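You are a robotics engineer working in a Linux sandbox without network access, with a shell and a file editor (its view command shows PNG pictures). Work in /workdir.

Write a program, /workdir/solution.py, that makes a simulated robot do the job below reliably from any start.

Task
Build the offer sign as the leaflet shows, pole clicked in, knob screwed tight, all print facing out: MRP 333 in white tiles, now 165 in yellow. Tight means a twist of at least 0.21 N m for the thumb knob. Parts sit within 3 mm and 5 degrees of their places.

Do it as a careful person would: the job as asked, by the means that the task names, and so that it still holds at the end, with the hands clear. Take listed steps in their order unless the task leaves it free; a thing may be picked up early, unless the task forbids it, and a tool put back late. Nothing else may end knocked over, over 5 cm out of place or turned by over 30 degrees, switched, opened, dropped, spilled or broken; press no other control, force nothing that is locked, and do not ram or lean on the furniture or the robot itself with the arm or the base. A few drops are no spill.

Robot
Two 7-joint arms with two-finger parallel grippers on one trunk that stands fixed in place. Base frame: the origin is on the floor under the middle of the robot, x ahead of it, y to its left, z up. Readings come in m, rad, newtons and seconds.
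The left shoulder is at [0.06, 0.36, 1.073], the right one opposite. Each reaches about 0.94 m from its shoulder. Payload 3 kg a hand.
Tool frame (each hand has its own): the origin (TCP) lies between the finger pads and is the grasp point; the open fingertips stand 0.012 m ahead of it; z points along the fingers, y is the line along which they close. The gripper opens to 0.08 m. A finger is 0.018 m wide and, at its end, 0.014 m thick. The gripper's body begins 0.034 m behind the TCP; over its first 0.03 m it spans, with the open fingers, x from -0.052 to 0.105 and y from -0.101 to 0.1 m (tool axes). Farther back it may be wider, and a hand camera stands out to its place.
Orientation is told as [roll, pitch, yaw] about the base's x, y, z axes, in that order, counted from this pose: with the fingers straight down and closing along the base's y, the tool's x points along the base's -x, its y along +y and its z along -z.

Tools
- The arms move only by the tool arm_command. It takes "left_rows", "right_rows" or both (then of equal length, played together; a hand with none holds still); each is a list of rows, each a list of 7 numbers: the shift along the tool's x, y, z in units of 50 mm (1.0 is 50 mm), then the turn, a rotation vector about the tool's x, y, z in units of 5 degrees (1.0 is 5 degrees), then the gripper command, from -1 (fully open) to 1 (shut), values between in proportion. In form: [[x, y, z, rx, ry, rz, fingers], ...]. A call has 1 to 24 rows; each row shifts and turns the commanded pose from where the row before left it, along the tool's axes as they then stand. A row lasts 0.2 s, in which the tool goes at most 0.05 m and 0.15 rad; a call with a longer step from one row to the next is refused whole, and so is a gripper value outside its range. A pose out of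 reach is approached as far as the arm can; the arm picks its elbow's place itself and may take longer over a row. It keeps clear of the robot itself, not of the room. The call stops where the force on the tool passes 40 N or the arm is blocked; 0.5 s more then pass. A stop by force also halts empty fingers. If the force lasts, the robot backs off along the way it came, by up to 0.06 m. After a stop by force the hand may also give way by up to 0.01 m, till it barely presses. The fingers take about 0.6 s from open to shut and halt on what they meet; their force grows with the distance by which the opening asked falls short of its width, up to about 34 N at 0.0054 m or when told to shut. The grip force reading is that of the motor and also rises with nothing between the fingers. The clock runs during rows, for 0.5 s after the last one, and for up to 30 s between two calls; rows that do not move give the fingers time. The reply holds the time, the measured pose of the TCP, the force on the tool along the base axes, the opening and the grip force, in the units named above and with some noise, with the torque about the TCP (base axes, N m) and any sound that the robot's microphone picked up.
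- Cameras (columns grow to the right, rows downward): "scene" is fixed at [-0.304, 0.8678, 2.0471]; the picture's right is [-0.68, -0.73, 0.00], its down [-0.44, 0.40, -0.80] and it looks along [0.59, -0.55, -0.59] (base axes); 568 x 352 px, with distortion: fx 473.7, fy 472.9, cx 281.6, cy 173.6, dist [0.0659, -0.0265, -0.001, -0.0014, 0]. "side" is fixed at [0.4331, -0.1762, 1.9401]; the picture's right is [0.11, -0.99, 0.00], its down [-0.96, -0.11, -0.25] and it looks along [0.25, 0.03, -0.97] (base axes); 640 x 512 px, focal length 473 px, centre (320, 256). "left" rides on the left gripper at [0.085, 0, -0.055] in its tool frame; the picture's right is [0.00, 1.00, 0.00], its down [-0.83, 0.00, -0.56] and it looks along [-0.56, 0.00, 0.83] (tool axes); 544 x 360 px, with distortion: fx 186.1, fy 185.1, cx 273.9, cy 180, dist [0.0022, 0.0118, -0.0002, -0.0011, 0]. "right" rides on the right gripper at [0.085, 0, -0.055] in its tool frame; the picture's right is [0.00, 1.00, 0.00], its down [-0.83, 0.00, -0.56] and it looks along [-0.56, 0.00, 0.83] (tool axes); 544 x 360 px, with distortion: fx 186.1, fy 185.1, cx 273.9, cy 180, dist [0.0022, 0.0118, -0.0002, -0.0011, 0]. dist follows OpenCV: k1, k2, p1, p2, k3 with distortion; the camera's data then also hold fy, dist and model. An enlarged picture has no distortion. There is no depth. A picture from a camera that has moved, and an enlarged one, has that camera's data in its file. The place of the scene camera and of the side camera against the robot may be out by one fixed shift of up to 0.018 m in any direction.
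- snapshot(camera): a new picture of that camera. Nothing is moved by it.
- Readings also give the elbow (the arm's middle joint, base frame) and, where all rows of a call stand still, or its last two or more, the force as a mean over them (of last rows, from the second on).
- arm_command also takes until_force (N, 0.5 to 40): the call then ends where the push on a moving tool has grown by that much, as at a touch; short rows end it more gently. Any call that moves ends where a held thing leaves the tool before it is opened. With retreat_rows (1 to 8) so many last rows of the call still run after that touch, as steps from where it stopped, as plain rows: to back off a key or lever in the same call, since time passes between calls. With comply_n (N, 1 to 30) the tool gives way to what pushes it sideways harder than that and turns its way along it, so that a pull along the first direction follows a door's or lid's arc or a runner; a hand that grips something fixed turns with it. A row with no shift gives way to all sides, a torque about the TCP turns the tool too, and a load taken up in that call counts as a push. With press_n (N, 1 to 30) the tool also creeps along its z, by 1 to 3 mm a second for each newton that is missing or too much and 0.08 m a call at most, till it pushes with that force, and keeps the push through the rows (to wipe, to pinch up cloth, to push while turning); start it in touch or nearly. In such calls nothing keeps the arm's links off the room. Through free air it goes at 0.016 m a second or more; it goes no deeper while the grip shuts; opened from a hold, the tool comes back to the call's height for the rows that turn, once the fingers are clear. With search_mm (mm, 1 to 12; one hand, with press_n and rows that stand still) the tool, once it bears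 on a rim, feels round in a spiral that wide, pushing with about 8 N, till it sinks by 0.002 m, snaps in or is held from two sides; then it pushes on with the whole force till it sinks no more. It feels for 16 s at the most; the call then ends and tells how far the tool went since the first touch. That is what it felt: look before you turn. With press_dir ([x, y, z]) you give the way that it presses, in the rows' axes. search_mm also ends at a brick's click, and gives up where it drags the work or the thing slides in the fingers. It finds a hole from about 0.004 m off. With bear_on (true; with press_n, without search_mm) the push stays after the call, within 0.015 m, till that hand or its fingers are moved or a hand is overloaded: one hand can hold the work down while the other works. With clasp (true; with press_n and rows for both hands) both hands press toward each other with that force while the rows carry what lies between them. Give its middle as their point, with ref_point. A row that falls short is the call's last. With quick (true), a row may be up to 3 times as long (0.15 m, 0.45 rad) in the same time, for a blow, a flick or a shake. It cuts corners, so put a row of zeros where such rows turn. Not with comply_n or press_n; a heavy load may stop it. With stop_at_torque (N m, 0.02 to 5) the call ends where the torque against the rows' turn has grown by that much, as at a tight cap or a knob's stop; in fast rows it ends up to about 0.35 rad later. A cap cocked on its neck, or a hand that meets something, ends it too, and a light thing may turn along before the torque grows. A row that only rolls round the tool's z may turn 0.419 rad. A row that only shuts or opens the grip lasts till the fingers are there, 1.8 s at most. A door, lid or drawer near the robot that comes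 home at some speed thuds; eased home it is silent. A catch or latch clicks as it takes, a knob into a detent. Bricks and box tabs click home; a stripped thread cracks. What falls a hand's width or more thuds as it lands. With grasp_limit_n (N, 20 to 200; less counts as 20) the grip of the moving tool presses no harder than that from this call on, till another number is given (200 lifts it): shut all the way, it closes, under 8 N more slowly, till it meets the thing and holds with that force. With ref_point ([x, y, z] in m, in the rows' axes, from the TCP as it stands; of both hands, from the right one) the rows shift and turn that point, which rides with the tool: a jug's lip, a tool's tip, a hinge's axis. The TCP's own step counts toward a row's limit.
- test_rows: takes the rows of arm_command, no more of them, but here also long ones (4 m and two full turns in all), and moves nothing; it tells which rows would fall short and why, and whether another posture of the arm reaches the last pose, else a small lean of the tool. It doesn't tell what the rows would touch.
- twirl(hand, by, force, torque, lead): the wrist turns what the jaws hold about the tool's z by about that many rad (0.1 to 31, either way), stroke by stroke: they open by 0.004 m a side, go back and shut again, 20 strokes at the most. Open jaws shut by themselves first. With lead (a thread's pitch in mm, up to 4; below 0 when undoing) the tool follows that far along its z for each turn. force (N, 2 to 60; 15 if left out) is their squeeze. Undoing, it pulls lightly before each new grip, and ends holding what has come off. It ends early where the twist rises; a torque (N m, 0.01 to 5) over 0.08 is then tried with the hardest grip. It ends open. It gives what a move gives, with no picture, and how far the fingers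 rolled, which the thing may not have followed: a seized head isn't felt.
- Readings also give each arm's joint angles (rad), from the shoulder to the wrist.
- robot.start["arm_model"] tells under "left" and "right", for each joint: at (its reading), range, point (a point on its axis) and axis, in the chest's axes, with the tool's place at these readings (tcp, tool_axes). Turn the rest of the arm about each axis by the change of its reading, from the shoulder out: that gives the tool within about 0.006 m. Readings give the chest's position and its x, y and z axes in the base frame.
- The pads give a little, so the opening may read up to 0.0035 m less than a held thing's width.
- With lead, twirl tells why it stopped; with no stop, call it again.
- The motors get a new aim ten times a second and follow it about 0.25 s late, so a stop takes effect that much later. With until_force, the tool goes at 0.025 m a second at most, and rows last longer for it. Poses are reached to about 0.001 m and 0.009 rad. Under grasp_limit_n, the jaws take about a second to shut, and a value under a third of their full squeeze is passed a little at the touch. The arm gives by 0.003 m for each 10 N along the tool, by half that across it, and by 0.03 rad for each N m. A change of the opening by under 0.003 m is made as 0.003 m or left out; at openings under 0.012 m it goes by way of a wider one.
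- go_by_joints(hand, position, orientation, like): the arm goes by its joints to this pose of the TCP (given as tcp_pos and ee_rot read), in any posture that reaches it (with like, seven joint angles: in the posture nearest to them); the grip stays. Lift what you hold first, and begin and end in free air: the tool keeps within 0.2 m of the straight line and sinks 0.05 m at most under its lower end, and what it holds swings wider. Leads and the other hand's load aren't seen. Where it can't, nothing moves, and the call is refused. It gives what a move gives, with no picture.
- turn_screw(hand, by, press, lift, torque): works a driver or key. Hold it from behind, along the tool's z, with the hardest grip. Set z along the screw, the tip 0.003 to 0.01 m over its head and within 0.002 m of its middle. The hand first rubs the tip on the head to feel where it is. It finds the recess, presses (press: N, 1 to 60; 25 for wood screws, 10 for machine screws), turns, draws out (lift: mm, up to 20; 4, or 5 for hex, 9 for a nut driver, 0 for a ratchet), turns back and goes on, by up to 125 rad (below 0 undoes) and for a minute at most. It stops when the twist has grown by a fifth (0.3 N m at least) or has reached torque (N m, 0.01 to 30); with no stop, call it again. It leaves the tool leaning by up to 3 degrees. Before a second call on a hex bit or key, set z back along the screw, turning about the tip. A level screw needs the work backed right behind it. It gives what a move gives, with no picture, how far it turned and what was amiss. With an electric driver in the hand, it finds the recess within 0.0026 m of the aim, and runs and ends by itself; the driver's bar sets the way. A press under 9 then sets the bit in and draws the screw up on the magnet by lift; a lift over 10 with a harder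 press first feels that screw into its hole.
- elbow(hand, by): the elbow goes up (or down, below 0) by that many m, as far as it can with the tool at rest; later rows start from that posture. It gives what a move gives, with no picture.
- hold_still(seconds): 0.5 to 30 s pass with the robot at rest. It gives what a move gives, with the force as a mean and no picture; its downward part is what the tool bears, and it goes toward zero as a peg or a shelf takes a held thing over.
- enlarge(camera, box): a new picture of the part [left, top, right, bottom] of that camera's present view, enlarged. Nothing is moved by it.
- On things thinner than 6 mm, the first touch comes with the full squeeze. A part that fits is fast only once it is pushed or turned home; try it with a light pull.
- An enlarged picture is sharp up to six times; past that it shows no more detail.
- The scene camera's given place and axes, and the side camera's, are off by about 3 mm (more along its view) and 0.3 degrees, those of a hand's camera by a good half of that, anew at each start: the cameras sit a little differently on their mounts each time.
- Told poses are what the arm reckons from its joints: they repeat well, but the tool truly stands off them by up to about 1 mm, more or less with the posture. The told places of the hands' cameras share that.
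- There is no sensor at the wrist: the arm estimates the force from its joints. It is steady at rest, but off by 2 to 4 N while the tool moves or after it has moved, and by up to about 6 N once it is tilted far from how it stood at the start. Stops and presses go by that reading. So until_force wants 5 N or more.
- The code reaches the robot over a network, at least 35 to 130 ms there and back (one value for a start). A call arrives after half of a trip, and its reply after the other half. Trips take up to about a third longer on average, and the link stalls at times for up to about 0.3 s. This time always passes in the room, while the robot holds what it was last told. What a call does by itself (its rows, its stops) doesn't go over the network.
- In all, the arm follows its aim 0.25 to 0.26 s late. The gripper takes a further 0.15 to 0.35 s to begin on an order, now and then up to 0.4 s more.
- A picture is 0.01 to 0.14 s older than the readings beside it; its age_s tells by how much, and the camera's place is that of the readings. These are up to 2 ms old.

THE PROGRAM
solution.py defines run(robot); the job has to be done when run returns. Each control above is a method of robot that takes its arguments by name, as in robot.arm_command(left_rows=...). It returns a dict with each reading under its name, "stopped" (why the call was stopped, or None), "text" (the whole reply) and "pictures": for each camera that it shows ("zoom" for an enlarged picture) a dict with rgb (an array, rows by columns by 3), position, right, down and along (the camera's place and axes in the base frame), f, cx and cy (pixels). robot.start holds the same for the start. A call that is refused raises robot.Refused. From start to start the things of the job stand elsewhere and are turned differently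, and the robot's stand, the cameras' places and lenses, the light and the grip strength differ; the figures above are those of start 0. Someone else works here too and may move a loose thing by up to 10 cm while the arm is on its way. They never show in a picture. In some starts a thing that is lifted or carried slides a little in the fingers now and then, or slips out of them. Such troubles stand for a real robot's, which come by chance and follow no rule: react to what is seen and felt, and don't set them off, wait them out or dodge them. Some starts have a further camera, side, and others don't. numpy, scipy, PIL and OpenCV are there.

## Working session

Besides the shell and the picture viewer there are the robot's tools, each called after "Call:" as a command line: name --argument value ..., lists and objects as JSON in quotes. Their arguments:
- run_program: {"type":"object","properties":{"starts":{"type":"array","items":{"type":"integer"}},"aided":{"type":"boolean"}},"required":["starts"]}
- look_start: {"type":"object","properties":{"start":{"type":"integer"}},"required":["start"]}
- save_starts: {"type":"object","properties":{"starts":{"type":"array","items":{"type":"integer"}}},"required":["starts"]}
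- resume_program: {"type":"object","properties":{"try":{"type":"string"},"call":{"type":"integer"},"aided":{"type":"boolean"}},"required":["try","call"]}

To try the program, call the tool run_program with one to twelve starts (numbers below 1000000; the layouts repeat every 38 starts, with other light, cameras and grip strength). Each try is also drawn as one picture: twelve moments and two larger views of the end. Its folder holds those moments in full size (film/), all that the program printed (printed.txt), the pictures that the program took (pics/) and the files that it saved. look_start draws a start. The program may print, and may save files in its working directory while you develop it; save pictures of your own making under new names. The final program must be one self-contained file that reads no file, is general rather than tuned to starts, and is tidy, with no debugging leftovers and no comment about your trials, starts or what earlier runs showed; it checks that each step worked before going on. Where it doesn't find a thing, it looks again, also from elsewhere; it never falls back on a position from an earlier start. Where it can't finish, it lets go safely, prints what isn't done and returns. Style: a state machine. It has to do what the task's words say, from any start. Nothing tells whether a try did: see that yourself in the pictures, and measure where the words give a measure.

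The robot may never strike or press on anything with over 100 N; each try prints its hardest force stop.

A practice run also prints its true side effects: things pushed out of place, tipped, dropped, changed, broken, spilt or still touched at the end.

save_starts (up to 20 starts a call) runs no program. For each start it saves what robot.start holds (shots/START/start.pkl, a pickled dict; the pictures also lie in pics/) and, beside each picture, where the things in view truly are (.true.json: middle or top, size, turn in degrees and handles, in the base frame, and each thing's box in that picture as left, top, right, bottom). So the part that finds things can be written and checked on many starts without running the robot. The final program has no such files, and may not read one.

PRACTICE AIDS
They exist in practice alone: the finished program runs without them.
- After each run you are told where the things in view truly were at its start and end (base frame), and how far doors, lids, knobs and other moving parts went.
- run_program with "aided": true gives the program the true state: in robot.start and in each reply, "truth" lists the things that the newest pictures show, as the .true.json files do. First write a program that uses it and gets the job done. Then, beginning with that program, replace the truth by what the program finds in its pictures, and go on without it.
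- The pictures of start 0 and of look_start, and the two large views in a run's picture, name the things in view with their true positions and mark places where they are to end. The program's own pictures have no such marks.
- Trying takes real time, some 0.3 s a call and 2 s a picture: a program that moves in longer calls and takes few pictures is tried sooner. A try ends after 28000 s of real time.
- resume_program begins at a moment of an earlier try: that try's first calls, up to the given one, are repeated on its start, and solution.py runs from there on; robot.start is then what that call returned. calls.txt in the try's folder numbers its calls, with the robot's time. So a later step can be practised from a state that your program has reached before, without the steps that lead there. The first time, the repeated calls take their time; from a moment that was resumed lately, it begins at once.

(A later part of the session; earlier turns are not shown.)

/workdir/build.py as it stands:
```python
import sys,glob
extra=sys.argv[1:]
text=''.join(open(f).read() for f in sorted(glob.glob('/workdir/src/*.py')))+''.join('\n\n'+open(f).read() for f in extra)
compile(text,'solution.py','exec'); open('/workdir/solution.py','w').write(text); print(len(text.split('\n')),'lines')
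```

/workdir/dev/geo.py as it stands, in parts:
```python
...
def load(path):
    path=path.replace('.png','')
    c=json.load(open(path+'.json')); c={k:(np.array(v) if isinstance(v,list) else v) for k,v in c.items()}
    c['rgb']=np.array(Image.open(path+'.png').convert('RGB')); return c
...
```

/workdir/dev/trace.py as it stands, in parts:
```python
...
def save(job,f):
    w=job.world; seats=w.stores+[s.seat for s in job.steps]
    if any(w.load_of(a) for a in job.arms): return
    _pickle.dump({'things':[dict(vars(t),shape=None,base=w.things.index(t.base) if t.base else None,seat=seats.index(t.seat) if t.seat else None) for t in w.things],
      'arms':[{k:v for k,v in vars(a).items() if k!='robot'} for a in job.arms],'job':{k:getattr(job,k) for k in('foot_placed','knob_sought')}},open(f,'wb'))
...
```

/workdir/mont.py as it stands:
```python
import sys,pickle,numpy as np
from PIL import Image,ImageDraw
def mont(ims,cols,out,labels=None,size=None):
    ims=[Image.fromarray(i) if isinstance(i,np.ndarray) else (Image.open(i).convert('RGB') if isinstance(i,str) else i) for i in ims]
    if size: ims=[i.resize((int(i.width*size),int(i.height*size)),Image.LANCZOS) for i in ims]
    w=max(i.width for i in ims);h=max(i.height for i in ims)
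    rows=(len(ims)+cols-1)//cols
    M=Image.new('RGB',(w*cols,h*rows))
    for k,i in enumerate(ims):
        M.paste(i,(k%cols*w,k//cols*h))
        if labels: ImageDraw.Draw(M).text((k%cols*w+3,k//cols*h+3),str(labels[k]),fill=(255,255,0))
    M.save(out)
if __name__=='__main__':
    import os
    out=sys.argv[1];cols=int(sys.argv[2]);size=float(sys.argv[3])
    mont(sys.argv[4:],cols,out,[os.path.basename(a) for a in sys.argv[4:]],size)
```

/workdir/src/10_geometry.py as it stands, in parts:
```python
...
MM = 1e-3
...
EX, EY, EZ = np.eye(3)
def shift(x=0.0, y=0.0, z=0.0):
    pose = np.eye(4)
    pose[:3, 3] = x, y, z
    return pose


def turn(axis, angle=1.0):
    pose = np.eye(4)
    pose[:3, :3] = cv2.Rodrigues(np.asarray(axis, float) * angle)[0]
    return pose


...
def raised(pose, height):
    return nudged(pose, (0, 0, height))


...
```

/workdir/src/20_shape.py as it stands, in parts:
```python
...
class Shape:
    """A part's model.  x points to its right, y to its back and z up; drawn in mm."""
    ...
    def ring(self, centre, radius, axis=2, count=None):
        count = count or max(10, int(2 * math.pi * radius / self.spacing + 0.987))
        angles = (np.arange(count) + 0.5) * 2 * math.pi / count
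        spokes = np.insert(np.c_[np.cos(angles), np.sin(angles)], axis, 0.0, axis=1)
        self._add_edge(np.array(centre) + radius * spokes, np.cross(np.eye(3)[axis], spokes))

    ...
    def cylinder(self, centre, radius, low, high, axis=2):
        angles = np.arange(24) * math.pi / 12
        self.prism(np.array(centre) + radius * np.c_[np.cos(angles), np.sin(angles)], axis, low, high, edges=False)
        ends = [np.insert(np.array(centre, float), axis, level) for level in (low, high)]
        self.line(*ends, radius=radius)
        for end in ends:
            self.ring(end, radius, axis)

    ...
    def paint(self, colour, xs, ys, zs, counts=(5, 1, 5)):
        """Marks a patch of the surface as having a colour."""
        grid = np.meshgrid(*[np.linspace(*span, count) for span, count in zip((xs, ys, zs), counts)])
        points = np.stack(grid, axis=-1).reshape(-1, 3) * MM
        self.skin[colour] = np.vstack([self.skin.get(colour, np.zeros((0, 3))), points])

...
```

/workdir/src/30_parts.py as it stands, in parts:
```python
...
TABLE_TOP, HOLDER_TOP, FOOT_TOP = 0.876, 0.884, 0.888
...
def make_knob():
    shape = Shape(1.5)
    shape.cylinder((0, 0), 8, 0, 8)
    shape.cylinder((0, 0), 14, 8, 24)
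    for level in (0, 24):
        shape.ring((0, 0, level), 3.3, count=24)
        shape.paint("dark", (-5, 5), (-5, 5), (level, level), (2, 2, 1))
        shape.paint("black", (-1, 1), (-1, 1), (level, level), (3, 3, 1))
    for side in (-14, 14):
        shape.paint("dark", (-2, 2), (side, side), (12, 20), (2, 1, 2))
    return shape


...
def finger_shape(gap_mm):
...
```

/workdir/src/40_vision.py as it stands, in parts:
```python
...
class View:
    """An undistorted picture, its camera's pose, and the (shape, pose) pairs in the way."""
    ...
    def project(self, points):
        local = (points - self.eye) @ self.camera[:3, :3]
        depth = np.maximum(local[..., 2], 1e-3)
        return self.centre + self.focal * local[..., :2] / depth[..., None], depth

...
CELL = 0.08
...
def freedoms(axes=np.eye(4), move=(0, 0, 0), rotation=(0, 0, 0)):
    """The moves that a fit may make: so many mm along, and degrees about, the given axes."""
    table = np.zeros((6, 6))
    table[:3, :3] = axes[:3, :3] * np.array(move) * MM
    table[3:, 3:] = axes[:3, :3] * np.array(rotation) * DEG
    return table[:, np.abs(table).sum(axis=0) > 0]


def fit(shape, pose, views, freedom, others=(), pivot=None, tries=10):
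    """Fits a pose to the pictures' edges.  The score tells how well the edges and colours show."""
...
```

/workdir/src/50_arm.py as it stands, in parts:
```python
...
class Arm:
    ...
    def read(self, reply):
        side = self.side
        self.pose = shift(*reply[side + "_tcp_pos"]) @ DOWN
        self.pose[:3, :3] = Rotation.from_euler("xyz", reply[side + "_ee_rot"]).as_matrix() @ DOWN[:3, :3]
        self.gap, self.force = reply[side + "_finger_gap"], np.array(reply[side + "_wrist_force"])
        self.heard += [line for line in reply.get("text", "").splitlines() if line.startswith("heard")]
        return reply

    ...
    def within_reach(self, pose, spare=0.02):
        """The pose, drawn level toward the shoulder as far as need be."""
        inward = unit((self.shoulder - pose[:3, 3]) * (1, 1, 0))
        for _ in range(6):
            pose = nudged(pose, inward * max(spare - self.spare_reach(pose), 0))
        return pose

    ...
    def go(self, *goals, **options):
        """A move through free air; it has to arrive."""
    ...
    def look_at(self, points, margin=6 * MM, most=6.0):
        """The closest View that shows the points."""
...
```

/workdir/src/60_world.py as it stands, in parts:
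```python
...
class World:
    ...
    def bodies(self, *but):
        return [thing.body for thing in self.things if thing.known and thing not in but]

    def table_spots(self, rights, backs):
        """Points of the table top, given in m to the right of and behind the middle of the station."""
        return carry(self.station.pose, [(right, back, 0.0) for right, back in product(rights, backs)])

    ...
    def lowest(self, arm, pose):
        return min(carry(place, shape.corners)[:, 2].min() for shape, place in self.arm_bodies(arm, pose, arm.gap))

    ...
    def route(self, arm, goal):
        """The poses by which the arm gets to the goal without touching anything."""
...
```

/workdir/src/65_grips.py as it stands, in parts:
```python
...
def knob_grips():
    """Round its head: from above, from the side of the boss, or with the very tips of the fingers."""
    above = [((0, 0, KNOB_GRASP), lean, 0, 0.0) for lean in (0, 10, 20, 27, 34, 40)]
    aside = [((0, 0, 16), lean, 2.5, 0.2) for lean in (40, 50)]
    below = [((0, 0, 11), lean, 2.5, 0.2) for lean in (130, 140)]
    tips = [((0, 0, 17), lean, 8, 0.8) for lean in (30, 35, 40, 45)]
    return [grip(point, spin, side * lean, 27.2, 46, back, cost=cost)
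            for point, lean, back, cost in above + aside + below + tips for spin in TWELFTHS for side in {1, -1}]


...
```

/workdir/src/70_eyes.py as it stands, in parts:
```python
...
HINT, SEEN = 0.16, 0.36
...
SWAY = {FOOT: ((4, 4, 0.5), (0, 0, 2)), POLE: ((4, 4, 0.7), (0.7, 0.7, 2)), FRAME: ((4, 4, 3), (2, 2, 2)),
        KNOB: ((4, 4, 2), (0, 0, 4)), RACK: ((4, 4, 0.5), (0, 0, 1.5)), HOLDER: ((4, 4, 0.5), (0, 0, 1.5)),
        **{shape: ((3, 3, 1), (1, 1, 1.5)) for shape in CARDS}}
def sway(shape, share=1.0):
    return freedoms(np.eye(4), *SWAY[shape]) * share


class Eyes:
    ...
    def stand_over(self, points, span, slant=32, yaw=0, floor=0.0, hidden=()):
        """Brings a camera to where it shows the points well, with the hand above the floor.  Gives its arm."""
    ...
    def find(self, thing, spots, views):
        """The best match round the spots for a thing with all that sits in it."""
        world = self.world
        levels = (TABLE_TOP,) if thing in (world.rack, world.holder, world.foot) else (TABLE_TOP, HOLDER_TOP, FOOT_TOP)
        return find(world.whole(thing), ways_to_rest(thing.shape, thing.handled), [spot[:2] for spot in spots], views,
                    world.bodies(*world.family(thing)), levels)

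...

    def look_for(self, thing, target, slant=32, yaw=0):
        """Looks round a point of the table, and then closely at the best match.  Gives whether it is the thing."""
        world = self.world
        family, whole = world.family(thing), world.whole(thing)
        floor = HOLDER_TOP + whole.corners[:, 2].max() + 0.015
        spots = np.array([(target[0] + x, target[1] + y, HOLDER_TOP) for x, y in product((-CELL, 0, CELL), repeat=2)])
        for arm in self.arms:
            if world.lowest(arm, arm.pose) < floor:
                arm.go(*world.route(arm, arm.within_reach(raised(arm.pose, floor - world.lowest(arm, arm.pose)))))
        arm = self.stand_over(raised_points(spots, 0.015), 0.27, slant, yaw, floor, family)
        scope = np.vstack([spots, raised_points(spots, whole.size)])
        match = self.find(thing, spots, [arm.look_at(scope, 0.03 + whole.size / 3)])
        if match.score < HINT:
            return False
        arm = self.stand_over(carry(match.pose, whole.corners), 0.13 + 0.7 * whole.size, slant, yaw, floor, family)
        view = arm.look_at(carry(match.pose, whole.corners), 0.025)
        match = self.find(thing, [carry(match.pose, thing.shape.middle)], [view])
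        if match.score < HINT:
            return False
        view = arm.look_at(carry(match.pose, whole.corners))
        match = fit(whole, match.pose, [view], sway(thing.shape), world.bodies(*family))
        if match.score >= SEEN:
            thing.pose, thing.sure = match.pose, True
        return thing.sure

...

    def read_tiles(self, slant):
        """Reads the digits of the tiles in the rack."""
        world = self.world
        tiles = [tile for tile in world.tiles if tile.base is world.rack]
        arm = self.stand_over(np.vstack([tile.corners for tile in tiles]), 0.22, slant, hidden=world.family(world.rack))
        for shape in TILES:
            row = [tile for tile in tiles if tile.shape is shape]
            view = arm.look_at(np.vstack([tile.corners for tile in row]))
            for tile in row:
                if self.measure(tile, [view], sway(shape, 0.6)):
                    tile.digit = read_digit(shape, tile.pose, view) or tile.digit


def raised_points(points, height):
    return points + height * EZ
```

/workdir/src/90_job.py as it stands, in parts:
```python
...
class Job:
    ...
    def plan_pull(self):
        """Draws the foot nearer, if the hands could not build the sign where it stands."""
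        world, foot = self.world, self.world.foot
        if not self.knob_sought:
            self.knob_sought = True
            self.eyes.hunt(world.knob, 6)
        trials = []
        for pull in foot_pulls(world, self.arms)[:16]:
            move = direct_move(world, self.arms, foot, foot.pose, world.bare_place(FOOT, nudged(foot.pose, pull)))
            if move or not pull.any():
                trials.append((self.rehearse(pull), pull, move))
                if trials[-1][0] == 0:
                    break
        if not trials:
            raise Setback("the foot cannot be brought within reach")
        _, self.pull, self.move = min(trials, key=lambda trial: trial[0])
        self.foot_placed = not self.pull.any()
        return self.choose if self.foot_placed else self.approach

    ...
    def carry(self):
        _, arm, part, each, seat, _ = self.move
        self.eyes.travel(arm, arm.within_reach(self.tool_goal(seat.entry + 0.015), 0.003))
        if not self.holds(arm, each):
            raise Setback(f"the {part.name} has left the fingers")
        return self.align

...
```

```bash
cd /workdir; for s in 5 9 14 18 20 30; do echo == $s; grep -v "fit .* tile" runs/027_start$s/log.txt | grep -E "look_for|knob|END|SETB|FAIL" ; done
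```

```text
== 5
      look_for tile rack True 0.62 
      look_for parts holder True 0.42  err [ 1.1 -0.7  0.8] h0 tilt0
      look_for foot True 0.59  err [ 0.7 -0.3  0.6] h-0 tilt0
      look_for frame True 0.61  err [ 0.7 -0.2  1.3] h0 tilt0
      o023 find knob 0.18 [733.8 -379.9 884.0] h9.0 t0.0  err [  52.8 -158.9    0. ] h-160 tilt0 3s
      find knob nothing
      o024 find knob 0.26 [747.0 -383.9 912.0] h3.0 t180.0  err [  66.  -162.9    4. ] h-166 tilt0 4s
      find knob nothing
      o025 find knob 0.19 [761.2 -205.9 908.0] h-9.0 t180.0  err [80.2 15.1  0. ] h-178 tilt0 3s
      o026 find knob 0.19 [750.4 -205.6 884.0] h6.0 t0.0  err [69.4 15.4  0. ] h-163 tilt0 1s
      o027 find knob 0.13 [553.6 -762.9 900.0] h-9.0 t180.0  err [-127.4 -541.9   -8. ] h-178 tilt0 2s
      o028 find knob 0.18 [761.4 -205.9 884.0] h-0.0 t0.0  err [80.4 15.1  0. ] h-169 tilt0 3s
      o029 find knob 0.22 [749.1 -205.7 884.0] h9.0 t0.0  err [68.1 15.3  0. ] h-160 tilt0 1s
      o030 find knob 0.11 [950.6 -552.4 888.0] h-9.0 t0.0  err [ 269.6 -331.4    4. ] h-178 tilt0 2s
      o031 find knob 0.13 [638.5 143.1 884.0] h6.0 t0.0  err [-42.5 364.1   0. ] h-163 tilt0 2s
      o032 find knob 0.11 [823.2 127.0 888.0] h-0.0 t0.0  err [142.2 348.    4. ] h-169 tilt0 2s
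END 63 242.0495035648346
== 9
      look_for tile rack True 0.56 
      look_for parts holder True 0.49  err [ 0.1 -0.4  0.4] h0 tilt0
      look_for foot True 0.64  err [-0.5  0.  -0.5] h0 tilt0
      look_for frame True 0.69  err [-0.6  0.2  0.7] h0 tilt0
      o023 find knob 0.51 [691.8 -506.7 884.0] h9.0 t0.0  err [-0.2 -0.7  0. ] h-45 tilt0 5s
      o024 find knob 0.55 [691.5 -506.6 884.0] h3.0 t0.0  err [-0.5 -0.6  0. ] h-51 tilt0 3s
      look_for knob True 0.62  err [ 1.  -0.6 -2.4] h-51 tilt0
END 41 175.8570568561554
== 14
      look_for tile rack True 0.67 
      look_for parts holder True 0.47  err [ 0.8 -0.6  0.5] h-0 tilt0
      look_for foot True 0.55  err [0.2 0.  0.3] h0 tilt0
      look_for frame True 0.63  err [ 0.2 -0.3  1.6] h-0 tilt0
      o023 find knob 0.40 [656.6 -381.1 900.0] h-0.0 t180.0  err [ 0.6 -0.1  0. ] h-174 tilt180 3s
      o024 find knob 0.08 [667.2 -344.4 876.0] h-3.0 t0.0  err [88.2 56.6  0. ] h-153 tilt180 1s
      o025 find knob 0.09 [923.6 -358.3 900.0] h-9.0 t180.0  err [348.6  43.7   0. ] h-159 tilt180 2s
      o026 find knob 0.08 [579.9 -114.8 884.0] h6.0 t0.0  err [  4.9 287.2   8. ] h-144 tilt180 4s
      o027 find knob 0.20 [573.1 -407.6 876.0] h-6.0 t0.0  err [-1.9 -5.6  0. ] h-156 tilt180 2s
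      o028 find knob 0.47 [575.5 -402.2 900.0] h6.0 t180.0  err [ 0.5 -0.2  0. ] h-144 tilt180 1s
      look_for knob True 0.56  err [ 0.8 -0.3 -1.3] h-144 tilt180
END 49 216.56695246696472
== 18
      look_for tile rack True 0.59 
      look_for parts holder True 0.47  err [ 0.6 -0.2  0.4] h0 tilt0
      look_for foot True 0.61  err [ 0.1  0.5 -0.1] h0 tilt0
      look_for frame True 0.57  err [0.2 0.4 0.9] h0 tilt0
      o023 find knob 0.38 [710.8 -264.5 884.0] h-3.0 t0.0  err [-1.2  0.5  0. ] h-91 tilt0 3s
      o024 find knob 0.47 [712.3 -264.9 884.0] h-9.0 t0.0  err [0.3 0.1 0. ] h-97 tilt0 2s
      look_for knob True 0.56  err [ 1.8  0.1 -2.6] h-97 tilt0
END 41 179.13232254981995
== 20
      look_for tile rack True 0.64 
      look_for parts holder True 0.42  err [ 0.6 -0.5  0.5] h-0 tilt0
      look_for foot True 0.59  err [ 0.2  0.4 -0.6] h0 tilt0
      look_for frame True 0.59  err [-0.  -0.   0.5] h0 tilt0
      o023 find knob 0.24 [822.7 -447.8 884.0] h-0.0 t0.0  err [-153.3   -7.8    8. ] h-68 tilt0 3s
      find knob nothing
      look_for knob False 0.25  err [-140.2   -6.    12. ] h-62 tilt0
      o024 find knob 0.52 [975.3 -439.9 876.0] h-9.0 t0.0  err [-0.7  0.1  0. ] h-77 tilt0 4s
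      o025 find knob 0.55 [976.0 -440.0 876.0] h6.0 t0.0  err [-0.  0.  0.] h-62 tilt0 1s
      look_for knob True 0.61  err [ 2.5  0.3 -2.4] h-62 tilt0
END 45 194.88067960739136
== 30
      look_for tile rack True 0.61 
      look_for parts holder True 0.50  err [0.1 0.2 0.9] h-0 tilt0
      look_for foot True 0.60  err [ 2.2 -0.  -0.3] h-0 tilt0
      look_for frame True 0.63  err [-0.4  0.7  1.9] h-0 tilt0
      o023 find knob 0.41 [639.3 -304.0 884.0] h0.0 t0.0  err [1.3 1.  0. ] h-105 tilt0 4s
      o024 find knob 0.59 [638.1 -304.2 884.0] h-6.0 t0.0  err [0.1 0.8 0. ] h-111 tilt0 1s
      look_for knob True 0.67  err [ 0.8  0.6 -1.3] h-111 tilt0
END 41 190.82978534698486
```

```bash
cd /workdir && python3 mont.py v/a.png 3 1 runs/027_start5/o023* runs/027_start9/o024* runs/027_start14/o023* runs/027_start14/o028* runs/027_start18/o024* runs/027_start20/o025*
```

```text
(no output)
```

View /workdir/v/a.png

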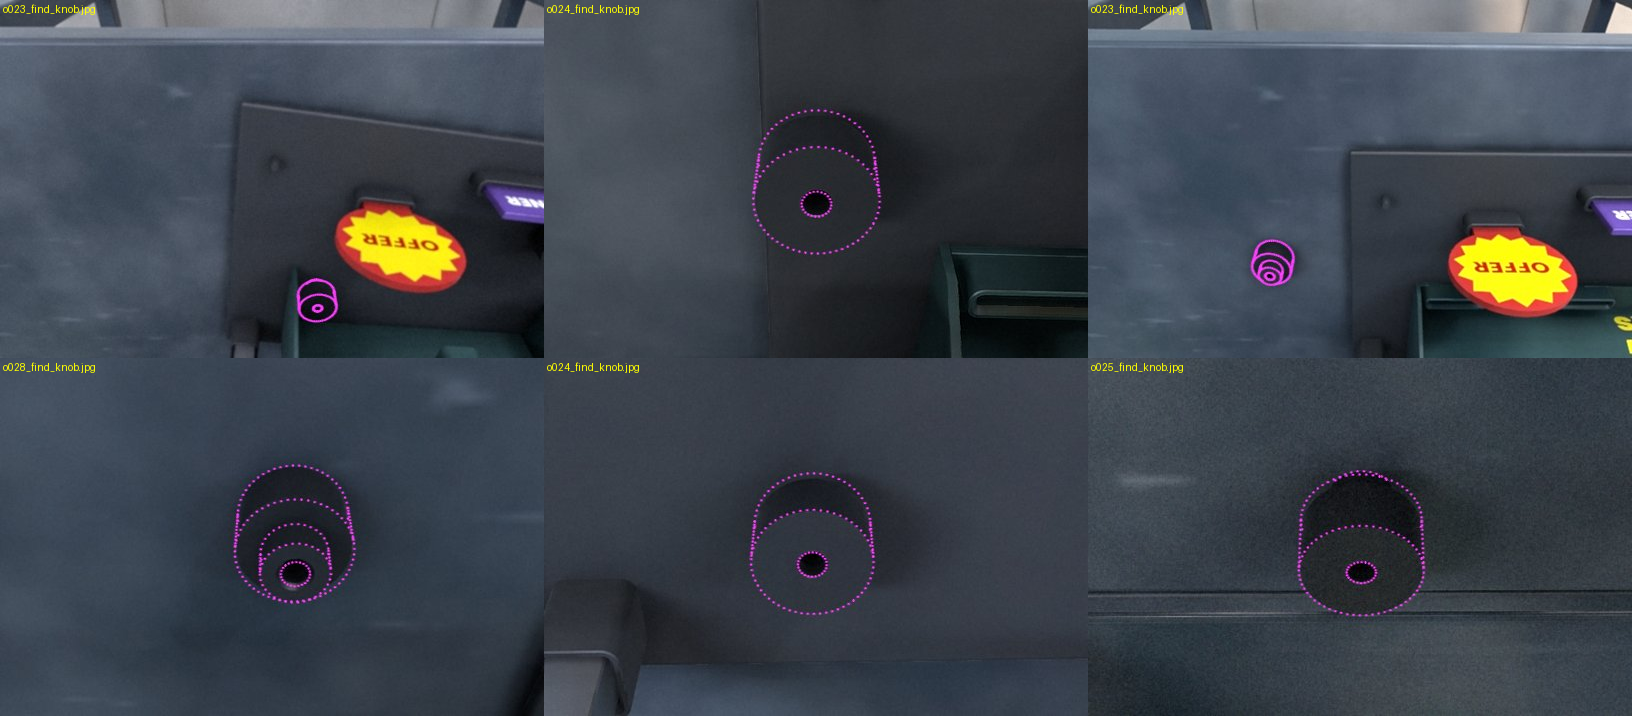

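```bash
cd /workdir && cat > dev/finds.py <<'E'
exec(open('/workdir/dev/core.py').read())
def load_find(f):
    d=pickle.load(open(f,'rb')); w=World(); shapes={t.name:t.shape for t in w.things}
    views=[View(rgb,cam,fo,c,[(finger_shape(80),tool)],white) for rgb,cam,fo,c,white,tool in d['views']]
    others=[(shapes[n],p) for n,p in d['others']]
    return d,views,others
E
cat > v/t.py <<'E'
exec(open('/workdir/dev/finds.py').read())
import glob
data=[]
for s in (9,14,18,20,30):
    f=sorted(glob.glob(f'runs/027_start{s}/find*.pkl'))[-1]; d,views,others=load_find(f)
    t=[t for t in d['truth'] if 'knob' in t['name']][0]; c=np.array(t['centre'])
    pose=shift(*(c-12*MM*EZ)) if s!=14 else shift(*(c+12*MM*EZ))@turn(EX,math.pi)
    data.append((s,views,others,pose))
def knob(R=14,z0=8,z1=24,h=3.3,hb=3.3,r=8):
    shape=Shape(1.5); shape.cylinder((0,0),r,0,z0); shape.cylinder((0,0),R,z0,z1); shape.ring((0,0,24),h,count=24); shape.ring((0,0,0),hb,count=24); return shape
def sc(**k):
    sh=knob(**k); return np.array([fit(sh,p,v,freedoms(move=(2,2,0)),o,tries=2).score for s,v,o,p in data])
for R in (13.2,13.5,13.8,14,14.2): print('R',R,sc(R=R))
for z in (7,8,8.5,9,9.5,10,11): print('z0',z,sc(R=13.8,z0=z))
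for h in (2.8,3,3.3,3.6): print('h',h,sc(R=13.8,z0=9,h=h))
for h in (3,3.5,4,4.5,5): print('hb',h,sc(R=13.8,z0=9,hb=h))
for r in (7,7.5,8,8.5): print('r',r,sc(R=13.8,z0=9,r=r))
ims=[]
for s,v,o,p in data:
    u=v[0].project(carry(p,(0,0,.012)))[0].astype(int); im=v[0].rgb[u[1]-100:u[1]+100,u[0]-100:u[0]+100].astype(float); im=np.clip((im-im.min())/(np.percentile(im,99)-im.min())*255,0,255); ims.append(cv2.resize(im.astype(np.uint8),(320,320),interpolation=cv2.INTER_CUBIC))
Image.fromarray(np.hstack(ims)).save('v/a.png')
E
python3 v/t.py
```

```text
R 13.2 [0.56 0.61 0.55 0.51 0.49]
R 13.5 [0.61 0.59 0.6  0.59 0.57]
R 13.8 [0.61 0.54 0.6  0.61 0.62]
R 14 [0.56 0.52 0.56 0.57 0.59]
R 14.2 [0.47 0.49 0.5  0.5  0.5 ]
z0 7 [0.6  0.51 0.6  0.61 0.6 ]
z0 8 [0.61 0.54 0.6  0.61 0.62]
z0 8.5 [0.61 0.58 0.61 0.61 0.64]
z0 9 [0.62 0.62 0.64 0.61 0.66]
z0 9.5 [0.64 0.64 0.66 0.64 0.68]
z0 10 [0.65 0.64 0.68 0.66 0.7 ]
z0 11 [0.66 0.61 0.66 0.64 0.69]
h 2.8 [0.59 0.62 0.6  0.59 0.62]
h 3 [0.61 0.62 0.62 0.6  0.65]
h 3.3 [0.62 0.62 0.64 0.61 0.66]
h 3.6 [0.63 0.62 0.63 0.61 0.66]
hb 3 [0.62 0.62 0.64 0.61 0.66]
hb 3.5 [0.62 0.61 0.64 0.61 0.66]
hb 4 [0.62 0.64 0.64 0.61 0.66]
hb 4.5 [0.62 0.64 0.64 0.61 0.66]
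hb 5 [0.62 0.59 0.64 0.61 0.66]
r 7 [0.62 0.51 0.64 0.58 0.66]
r 7.5 [0.62 0.56 0.64 0.61 0.66]
r 8 [0.62 0.62 0.64 0.61 0.66]
r 8.5 [0.62 0.58 0.64 0.59 0.66]
```

View /workdir/v/a.png

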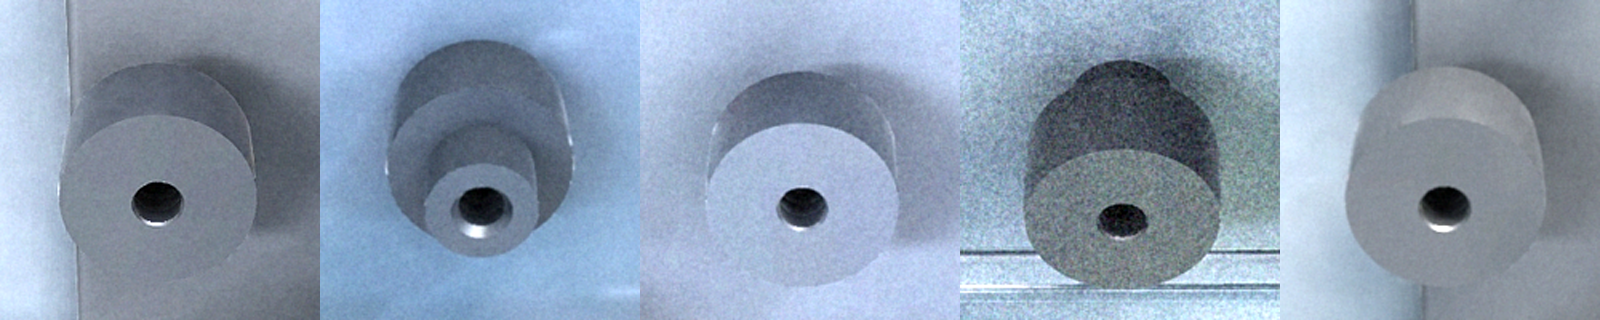

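```bash
cd /workdir && cat > ed.py <<'E'
def sub(f,a,b,n=1):
    f='/workdir/'+f; s=open(f).read(); assert s.count(a)>=1,(f,a); open(f,'w').write(s.replace(a,b) if n==0 else s.replace(a,b,n))
def block(f,start,end,new):
    """replaces from the text start up to (not including) the text end"""
    f='/workdir/'+f; s=open(f).read(); i=s.index(start); j=s.index(end,i+1) if end else len(s); open(f,'w').write(s[:i]+new+s[j:])
E
python3 - <<'E'
from ed import *
f='src/30_parts.py'
sub(f,'''    shape.cylinder((0, 0), 8, 0, 8)
    shape.cylinder((0, 0), 14, 8, 24)
    for level in (0, 24):
        shape.ring((0, 0, level), 3.3, count=24)
''','''    shape.cylinder((0, 0), 8, 0, 10)
    shape.cylinder((0, 0), 13.75, 10, 24)
    for level, hole in ((0, 4.3), (24, 3.5)):
        shape.ring((0, 0, level), hole, count=24)
''')
sub(f,'for side in (-14, 14):\n        shape.paint("dark", (-2, 2), (side, side), (12, 20), (2, 1, 2))','for side in (-13.75, 13.75):\n        shape.paint("dark", (-2, 2), (side, side), (13, 21), (2, 1, 2))')
sub('src/65_grips.py','aside = [((0, 0, 16)','aside = [((0, 0, 17)')
f='src/70_eyes.py'
sub(f,'KNOB: ((4, 4, 2), (0, 0, 4))','KNOB: ((4, 4, 0.6), (0, 0, 4))')
block(f,'    def look_for(','    def read_tiles(','''    def glimpse(self, thing, target, slant, yaw):
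        """Looks from afar round a point of the table, and gives the best match."""
        world = self.world
        whole, floor = world.whole(thing), self.floor_over(thing)
        for arm in self.arms:
            if world.lowest(arm, arm.pose) < floor:
                arm.go(*world.route(arm, arm.within_reach(raised(arm.pose, floor - world.lowest(arm, arm.pose)))))
        spots = np.array([(target[0] + x, target[1] + y, HOLDER_TOP) for x, y in product((-CELL, 0, CELL), repeat=2)])
        arm = self.stand_over(spots + 0.015 * EZ, 0.27, slant, yaw, floor, world.family(thing))
        return self.find(thing, spots, [arm.look_at(np.vstack([spots, spots + whole.size * EZ]), 0.03 + whole.size / 3)])

    def floor_over(self, thing):
        """A height above which a hand cannot touch the thing, wherever it stands."""
        return FOOT_TOP + self.world.whole(thing).corners[:, 2].max() + 0.012

    def confirm(self, thing, pose, slant, yaw):
        """Looks closely at where a thing seems to be.  Gives whether it is there."""
        world = self.world
        family, whole = world.family(thing), world.whole(thing)
        corners = carry(pose, whole.corners)
        arm = self.stand_over(corners, 0.13 + 0.7 * whole.size, slant, yaw, self.floor_over(thing), family)
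        match = self.find(thing, [carry(pose, thing.shape.middle)], [arm.look_at(corners, 0.025)])
        if match.score > HINT:
            view = arm.look_at(carry(match.pose, whole.corners))
            match = fit(whole, match.pose, [view], sway(thing.shape), world.bodies(*family))
        if match.score >= SEEN:
            thing.pose, thing.sure = match.pose, True
        return thing.sure

    def look_for(self, thing, target, slant, yaw):
        """Gives whether a thing is found round a point.  If it is gone from where it just was, it is near."""
        for _ in range(2):
            match = self.glimpse(thing, target, slant, yaw)
            if match.score > HINT and self.confirm(thing, match.pose, slant, yaw):
                return True
            if match.score < 2 * HINT:
                break
            target = carry(match.pose, thing.shape.middle)
        return False

    def hunt(self, thing, most=None):
        """Looks for a thing round where it was, and then all over the table, from several sides."""
        world = self.world
        hint = thing.middle if thing.known else carry(world.station.pose, (0.7, 0.05, 0))
        table = sorted(world.table_spots(np.arange(-0.18, 0.95, 0.22), (-0.02, 0.18)),
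                       key=lambda spot: np.linalg.norm(spot - hint))
        sides = ((30, 0), (10, 0), (26, 45), (26, -45))
        looks = [(hint, *side) for side in sides if thing.known]
        looks += [(spot, *side) for spots in (table[:5], table[5:]) for side in sides for spot in spots]
        return any(self.look_for(thing, *look) for look in looks[:most])

''')
sub(f,'''


def raised_points(points, height):
    return points + height * EZ
''','\n')
sub('src/90_job.py','self.eyes.hunt(world.knob, 6)','self.eyes.hunt(world.knob, 10)')
E
python3 build.py dev/trace.py
```

```text
2058 lines
```

Call:
run_program --starts '[37,0,1]' --aided true

```text
start 37: the program ran to its end; ended at 853 s after 406 calls; force stops 0; side effects: none; picture: runs/028_start37/film.png
truly, at the start (base frame, m): sign foot middle [0.606, -0.075, 0.9], turned -87.0 degrees; sign frame middle [0.664, -0.303, 0.944], turned -90.0 degrees; name plate middle [0.545, -0.255, 0.906], turned -90.0 degrees; offer disc middle [0.565, -0.365, 0.929], turned -90.0 degrees; white number three tile middle [0.552, 0.349, 0.905], turned -90.0 degrees; white number three tile middle [0.552, 0.235, 0.905], turned -90.0 degrees; white number three tile middle [0.552, 0.121, 0.905], turned -90.0 degrees; yellow number one tile middle [0.608, 0.235, 0.914], turned -90.0 degrees; yellow number six tile middle [0.608, 0.121, 0.914], turned -90.0 degrees; yellow number five tile middle [0.608, 0.349, 0.914], turned -90.0 degrees; sign pole middle [0.7, -0.443, 0.974], turned -90.0 degrees; thumb knob middle [0.522, -0.523, 0.888], turned -163.0 degrees; price card middle [0.866, 0.339, 1.214], turned -90.0 degrees; sign parts holder middle [0.62, -0.325, 0.895], turned -90.0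 degrees; offer sign leaflet middle [0.78, 0.292, 1.009], turned -78.0 degrees; yellow number seven tile middle [0.608, 0.292, 0.914], turned -90.0 degrees
truly, at the end (base frame, m): sign foot middle [0.606, -0.075, 0.9], turned -87.0 degrees; sign frame middle [0.616, -0.075, 1.003], turned -87.0 degrees; name plate middle [0.545, -0.255, 0.906], turned -90.0 degrees; offer disc middle [0.565, -0.365, 0.929], turned -90.0 degrees; white number three tile middle [0.552, 0.349, 0.905], turned -90.0 degrees; white number three tile middle [0.552, 0.235, 0.905], turned -90.0 degrees; white number three tile middle [0.552, 0.121, 0.905], turned -90.0 degrees; yellow number one tile middle [0.579, -0.057, 0.977], turned -87.0 degrees; yellow number six tile middle [0.581, -0.105, 0.977], turned -87.0 degrees; yellow number five tile middle [0.607, 0.348, 0.915], turned -90.0 degrees; sign pole middle [0.648, -0.073, 0.979], turned -87.0 degrees; thumb knob middle [0.647, -0.073, 1.073], turned -175.0 degrees; white number eight tile middle [0.552, 0.292, 0.905], turned -90.0 degrees; yellow number seven tile middle [0.608, 0.291, 0.914], turned -90.0 degrees; sign parts holder middle [0.62, -0.325, 0.895], turned -90.0 degrees; number tile holder middle [0.58, 0.234, 0.887], turned -90.0 degrees
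truly, parts that move: spray bottle trigger turns from 0 (shut) to 20 (open) degrees: -0 at the start, -0 to -0 on the way, -0 at the end
Setback: the frame is not where it was.
The yellow tile is nowhere to be seen.
Not done: yellow 5 in the now row; white 3 in the MRP row; white 3 in the MRP row; white 3 in the MRP row; name plate in the frame; disc in the frame.

start 0: the program ran to its end; ended at 278 s after 214 calls; force stops 0; side effects: none; picture: runs/028_start0/film.png
truly, at the start (base frame, m): sign foot middle [0.785, -0.107, 0.9], turned -101.0 degrees; sign frame middle [0.814, -0.353, 0.944], turned -90.0 degrees; name plate middle [0.695, -0.305, 0.906], turned -90.0 degrees; offer disc middle [0.715, -0.415, 0.929], turned -90.0 degrees; white number three tile middle [0.702, 0.299, 0.905], turned -90.0 degrees; white number three tile middle [0.702, 0.185, 0.905], turned -90.0 degrees; white number three tile middle [0.702, 0.071, 0.905], turned -90.0 degrees; yellow number one tile middle [0.758, 0.185, 0.914], turned -90.0 degrees; yellow number six tile middle [0.758, 0.071, 0.914], turned -90.0 degrees; yellow number five tile middle [0.758, 0.299, 0.914], turned -90.0 degrees; sign pole middle [0.85, -0.493, 0.974], turned -90.0 degrees; thumb knob middle [0.657, -0.395, 0.888], turned -45.0 degrees; white number eight tile middle [0.702, 0.242, 0.905], turned -90.0 degrees; white number two tile middle [0.702, 0.128, 0.905], turned -90.0 degrees; yellow number seven tile middle [0.758, 0.242, 0.914], turned -90.0 degrees; yellow number eight tile middle [0.758, 0.128, 0.914], turned -90.0 degrees
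truly, at the end (base frame, m): sign foot middle [0.738, -0.109, 0.9], turned -101.0 degrees; sign frame middle [0.75, -0.112, 1.002], turned -100.0 degrees; name plate middle [0.695, -0.305, 0.906], turned -90.0 degrees; offer disc middle [0.715, -0.415, 0.929], turned -90.0 degrees; white number three tile middle [0.702, 0.299, 0.905], turned -90.0 degrees; white number three tile middle [0.702, 0.185, 0.905], turned -90.0 degrees; white number three tile middle [0.702, 0.071, 0.905], turned -90.0 degrees; yellow number one tile middle [0.758, 0.185, 0.914], turned -90.0 degrees; yellow number six tile middle [0.758, 0.071, 0.914], turned -90.0 degrees; yellow number five tile middle [0.758, 0.299, 0.914], turned -90.0 degrees; sign pole middle [0.78, -0.117, 0.979], turned -100.0 degrees; thumb knob middle [0.78, -0.117, 1.079], turned -56.0 degrees
truly, parts that move: spray bottle trigger turns from 0 (shut) to 20 (open) degrees: -0 at the start, -0 to -0 on the way, -0 at the end
Setback: the left arm fell short.
Setback: the left arm fell short.
Setback: the left arm fell short.
Setback: the left arm fell short.
Setback: the left arm fell short.
Setback: the left arm fell short.
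Setback: the left arm fell short.
Setback: the left arm fell short.
Setback: the left arm fell short.
Not done: knob screwed tight; yellow 1 in the now row; yellow 6 in the now row; yellow 5 in the now row; white 3 in the MRP row; white 3 in the MRP row; white 3 in the MRP row; name plate in the frame; disc in the frame.

start 1: the program ran to its end; ended at 859 s after 414 calls; force stops 0; side effects: none; picture: runs/028_start1/film.png
truly, at the start (base frame, m): sign foot middle [0.759, -0.046, 0.9], turned -91.0 degrees; sign frame middle [0.761, -0.287, 0.944], turned -93.0 degrees; name plate middle [0.644, -0.234, 0.906], turned -93.0 degrees; offer disc middle [0.659, -0.344, 0.929], turned -93.0 degrees; white number three tile middle [0.652, 0.349, 0.905], turned -90.0 degrees; white number three tile middle [0.652, 0.235, 0.905], turned -90.0 degrees; white number three tile middle [0.652, 0.121, 0.905], turned -90.0 degrees; yellow number one tile middle [0.708, 0.235, 0.914], turned -90.0 degrees; yellow number six tile middle [0.708, 0.121, 0.914], turned -90.0 degrees; yellow number five tile middle [0.708, 0.349, 0.914], turned -90.0 degrees; sign pole middle [0.79, -0.429, 0.974], turned -93.0 degrees; thumb knob middle [0.913, -0.4, 0.888], turned -25.0 degrees; white number two tile middle [0.652, 0.178, 0.905], turned -90.0 degrees; white number eight tile middle [0.652, 0.292, 0.905], turned -90.0 degrees; yellow number eight tile middle [0.708, 0.178, 0.914], turned -90.0 degrees; yellow number seven tile middle [0.708, 0.292, 0.914], turned -90.0 degrees
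truly, at the end (base frame, m): sign foot middle [0.706, -0.047, 0.9], turned -91.0 degrees; sign frame middle [0.717, -0.047, 1.003], turned -91.0 degrees; name plate middle [0.644, -0.234, 0.906], turned -93.0 degrees; offer disc middle [0.659, -0.344, 0.929], turned -93.0 degrees; white number three tile middle [0.652, 0.349, 0.905], turned -90.0 degrees; white number three tile middle [0.652, 0.235, 0.905], turned -90.0 degrees; white number three tile middle [0.652, 0.121, 0.905], turned -90.0 degrees; yellow number one tile middle [0.68, -0.028, 0.977], turned -91.0 degrees; yellow number six tile middle [0.708, 0.12, 0.915], turned -90.0 degrees; yellow number five tile middle [0.708, 0.349, 0.914], turned -90.0 degrees; sign pole middle [0.748, -0.048, 0.979], turned -91.0 degrees; thumb knob middle [0.748, -0.048, 1.073], turned -53.0 degrees; white number eight tile middle [0.652, 0.292, 0.905], turned -90.0 degrees
truly, parts that move: spray bottle trigger turns from 0 (shut) to 20 (open) degrees: -0 at the start, -0 to -0 on the way, -0 at the end
Setback: the knob did not go in.
Setback: the knob did not go in.
Setback: the yellow tile did not go in.
Setback: the right arm fell short.
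Setback: the left arm fell short.
Setback: the left arm fell short.
Setback: the left arm fell short.
Setback: the left arm fell short.
Setback: the yellow tile does not show in the hand.
Setback: the left arm fell short.
Setback: the left arm fell short.
Not done: yellow 6 in the now row; yellow 5 in the now row; white 3 in the MRP row; white 3 in the MRP row; white 3 in the MRP row; name plate in the frame; disc in the frame.
```

```bash
cd /workdir
sed -n '/approach right knob/,$p' runs/028_start37/log.txt | cut -c1-170 | head -150
```

```text
#94 150s/217s approach right knob  lean 0 cost 0.00 -> frame
      o035 fit knob 0.73 moved [-0.2  0.4  0.2] 0.0deg  err [ 0.8 -0.2  0.4] h76 tilt0 
      o036 fit knob 0.70 moved [-0.2 -0.1  0.1] 0.0deg  err [ 0.7 -0.3  0.5] h76 tilt0 
#100 162s/225s grasp 
      gap 26.7
#108 171s/233s carry 
#109 175s/240s align 
      o037 fit knob 0.72 moved [-0.2 -0.1 -0. ] 0.3deg  err [ 0.4 -0.8  1.2] h76 tilt0 
      o038 fit frame 0.58 moved [3.1 0.3 0.1] 1.2deg  err [ 0.8 -0.3  1.4] h-0 tilt1 
#116 180s/247s insert 
       right arm_command #117 ["stopped in row 5 (right hand): the force on the tool changed by as much as was asked; the commanded pose now lies on the row's line, as fa
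      height 5.5 [ 2.8  0.  -0.1]
#117 182s/250s release 
#119 184s/253s tighten 
      o039 fit frame 0.51 moved [-0.5  1.1 -1. ] 0.4deg  err [0.3 0.8 0.4] h-0 tilt1 
      o040 fit knob 0.74 moved [0.5 0.5 3.3] 0.0deg  err [-0.5  0.8  0.3] h75 tilt0 
       right twirl #130 ['fingers rolled: 18.151'] [0.4, -0.3, 0.8] 0.043
       right twirl #131 ['fingers rolled: 15.708'] [-0.7, 0.8, 0.3] 0.0418
       right twirl #132 ['fingers rolled: 3.648', 'stopped: the twist at the wrist rose to the torque asked for'] [-1.2, -0.2, -0.5] 0.0418
       right twirl #133 ['fingers rolled: 0.017', 'stopped: the twist at the wrist rose to the torque asked for'] [-0.6, -0.6, 0.4] 0.0418
       right twirl #134 ['fingers rolled: 0.017', 'stopped: the twist at the wrist rose to the torque asked for'] [-0.8, -0.4, -0.4] 0.0418
#136 390s/470s verify 
      o041 fit knob 0.67 moved [-0.5 -0.2  0.8] 0.5deg  err [-1.5  0.1  1. ] h88 tilt0 
      misfit 0.5 0.8 0.5
#137 390s/471s approach left yellow tile 1 lean 28 cost 0.02 -> frame
      o042 fit yellow tile 0.83 moved [ 0.3 -0.1 -0.1] 0.3deg  err [-0.6  0.4  0.8] h0 tilt0 
      o043 fit yellow tile 0.82 moved [ 0.3 -0.1  0.3] 0.2deg  err [-0.3  0.3  1.1] h0 tilt0 
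#144 401s/478s grasp 
      gap 39.0
#152 409s/484s carry 
#153 414s/489s align 
      o044 fit yellow tile 0.83 moved [-0.4  0.  -0.3] 0.5deg  err [-0.1 -0.1  0.1] h0 tilt1 
      o045 fit frame 0.54 moved [-1.  -0.2  0.3] 0.9deg  err [ 0.2  0.6 -0.3] h-0 tilt0 
#161 419s/495s insert 
      height 8.6 [ 1.3 -0.5  2.1]
#162 421s/497s release 
#164 423s/500s press_home 
#170 431s/505s verify 
      o046 fit yellow tile 0.89 moved [-1.3  0.4  0.2] 0.4deg  err [-0.1 -0.  -0.1] h-0 tilt2 
      misfit 1.4 0.2 0.4
#171 431s/506s approach left yellow tile 6 lean 0 cost 0.50 -> tile rack
      o047 fit yellow tile 0.82 moved [-1.2 -0.3  0.4] 1.1deg  err [-0.4 -0.2  1.1] h-1 tilt0 
      o048 fit yellow tile 0.74 moved [ 0.6  0.3 -0. ] 0.7deg  err [0.2 0.2 1.1] h-1 tilt0 
#178 441s/513s grasp 
      gap 3.5
#184 447s/519s carry 
#185 450s/522s align 
      o049 fit yellow tile 0.63 moved [0.3 0.9 0.3] 1.0deg  err [-0.   0.3  0.9] h1 tilt0 
      o050 fit tile rack 0.38 moved [-0.3  0.9 -0.1] 0.5deg  err [-0.3  1.3  1. ] h-0 tilt0 
#193 456s/529s insert 
       left arm_command #194 ["stopped in row 10 (left hand): the force on the tool changed by as much as was asked; the commanded pose now lies on the row's line, as far
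      height 0.6 [3.7 0.6 1.1]
#194 458s/534s release 
#196 461s/537s approach left yellow tile 6 lean 28 cost 0.02 -> frame
      o051 fit yellow tile 0.82 moved [ 0.  -0.5  0. ] 0.3deg  err [-0.2  0.7 -0.2] h1 tilt0 
      o052 fit yellow tile 0.82 moved [ 0.4 -0.   0.2] 0.2deg  err [0.2 0.6 0. ] h1 tilt0 
#202 468s/542s grasp 
      gap 39.0
#207 474s/548s carry 
#208 479s/554s align 
      o053 fit yellow tile 0.84 moved [-0.2 -0.1 -0.1] 1.2deg  err [-0.1  0.7  0.3] h1 tilt0 
      o054 fit frame 0.45 moved [-0.2 -0.2  0.4] 0.2deg  err [0.1 0.4 0.1] h-0 tilt0 
#216 484s/561s insert 
      height 8.3 [ 3.3 -1.2  0. ]
#217 486s/563s release 
#219 488s/566s press_home 
#225 497s/575s verify 
      o055 fit yellow tile 0.86 moved [0.2 0.3 0.3] 1.2deg  err [-0.6 -0.   0.3] h-0 tilt1 
      misfit 0.3 0.3 1.2
#226 497s/576s approach left yellow tile 5 lean 28 cost 0.02 -> frame
      o056 fit yellow tile 0.82 moved [-0.6 -1.1  0.2] 1.0deg  err [-0.3  0.1  0.5] h-0 tilt0 
      o057 fit yellow tile 0.84 moved [ 0.2 -0.1  0.3] 0.2deg  err [-0.1  0.   0.9] h-0 tilt0 
#231 503s/582s grasp 
      gap 39.0
#239 511s/588s carry 
#240 516s/595s align 
      o058 fit yellow tile 0.80 moved [-0.1  0.   0.8] 1.7deg  err [-0.3  0.4 -0.1] h-0 tilt0 
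      o059 fit frame 0.35 moved [-0.8 -0.1 -0.2] 1.5deg  err [-0.7  0.4 -0.1] h-1 tilt0 FAILED
   SETBACK the frame is not where it was
#242 516s/596s recover 
#248 524s/604s search foot
      o060 find foot 0.23 [648.6 -25.8 875.7] h2.7 t0.0  err [ 0.7 47.1 -0.1] h-0 tilt0 4s
      o061 find foot 0.22 [650.4 -74.9 875.7] h-3.0 t0.0  err [ 2.4  2.3 -0.1] h-6 tilt0 2s
      look_for foot True 0.41  err [ 1.8 -0.7 -0. ] h-2 tilt0
#255 539s/632s search yellow tile
      o062 find yellow tile 0.26 [428.3 551.2 877.9] h99.0 t90.0  err [ 117.1   22.  -180.1] h99 tilt18 3s
      o063 find yellow tile 0.37 [477.7 496.2 877.9] h90.4 t90.0  err [  42.5    5.7 -114.1] h90 tilt30 2s
      look_for yellow tile False 0.32  err [  41.1    6.1 -114.6] h90 tilt30
      o064 find yellow tile 0.32 [419.2 547.1 877.9] h-89.5 t90.0  err [  46.4   17.6 -188.1] h-90 tilt38 4s
      o065 find yellow tile 0.39 [463.2 492.8 877.9] h91.2 t90.0  err [  25.6    6.3 -112.1] h91 tilt38 1s
      o066 find yellow tile 0.30 [472.7 566.3 877.9] h91.3 t90.0  err [  46.4   18.8 -188.1] h91 tilt38 5s
      o067 find yellow tile 0.39 [516.7 512.2 877.9] h91.1 t90.0  err [  25.1    6.7 -112.1] h91 tilt38 2s
      look_for yellow tile False 0.30  err [  24.7    5.3 -112.9] h90 tilt38
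      o068 find yellow tile 0.29 [419.2 538.5 877.9] h137.1 t90.0  err [  57.8   88.3 -183.1] h92 tilt21 4s
      o069 find yellow tile 0.38 [412.5 606.0 877.9] h135.3 t90.0  err [  47.2   36.6 -113.1] h89 tilt21 2s
      look_for yellow tile False 0.33  err [  48.6   37.7 -112.2] h89 tilt21
      o070 find yellow tile 0.25 [371.9 419.2 877.9] h-138.3 t90.0  err [  56.6  -87.6 -182.1] h-93 tilt22 4s
      o071 find yellow tile 0.38 [410.1 391.7 877.9] h45.1 t90.0  err [  46.6  -36.7 -113.1] h90 tilt22 1s
      look_for yellow tile False 0.33  err [  48.   -37.5 -112.1] h90 tilt22
      find yellow tile nothing
      look_for yellow tile False 0.33  err [-175.   120.5  -35.1] h45 tilt0
      o072 find yellow tile 0.50 [648.6 336.7 877.9] h94.6 t90.0  err [ 43.   14.3 -36.1] h95 tilt0 3s
      find yellow tile nothing
      o073 find yellow tile 0.38 [636.5 346.6 885.9] h-90.1 t90.0  err [ 28.5  24.1 -28.1] h-90 tilt0 3s
      find yellow tile nothing
      look_for yellow tile False 0.35  err [ 25.3  24.2 -24.1] h89 tilt0
      find yellow tile nothing
      look_for yellow tile False 0.35  err [ 25.3  24.2 -24.1] h89 tilt0
      find yellow tile nothing
      look_for yellow tile False 0.35  err [ 25.3  24.2 -24.1] h89 tilt0
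      find yellow tile nothing
      look_for yellow tile False 0.35  err [ 25.3 138.2 -24.1] h89 tilt0
      o074 find yellow tile 0.32 [611.4 401.7 877.9] h-89.4 t90.0  err [  3.1 140.2 -36.1] h-89 tilt0 6s
      find yellow tile nothing
      o075 find yellow tile 0.17 [644.3 360.7 885.9] h-78.6 t90.0  err [ 42.3  38.8 -28.1] h-79 tilt0 4s
      find yellow tile nothing
      o076 find yellow tile 0.08 [603.2 207.8 885.9] h99.1 t90.0  err [  0.   -0.3 -28.1] h99 tilt0 4s
      find yellow tile nothing
      find yellow tile nothing
      find yellow tile nothing
      find yellow tile nothing
      find yellow tile nothing
      find yellow tile nothing
      find yellow tile nothing
      find yellow tile nothing
      find yellow tile nothing
      find yellow tile nothing
      find yellow tile nothing
      find yellow tile nothing
      find yellow tile nothing
      find yellow tile nothing
      find yellow tile nothing
      find yellow tile nothing
      find yellow tile nothing
      find yellow tile nothing
      find yellow tile nothing
      find yellow tile nothing
      find yellow tile nothing
      find yellow tile nothing
      find yellow tile nothing
      find yellow tile nothing
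      find yellow tile nothing
      find yellow tile nothing
      find yellow tile nothing
      find yellow tile nothing
      find yellow tile nothing
      find yellow tile nothing
      find yellow tile nothing
      find yellow tile nothing
      find yellow tile nothing
```

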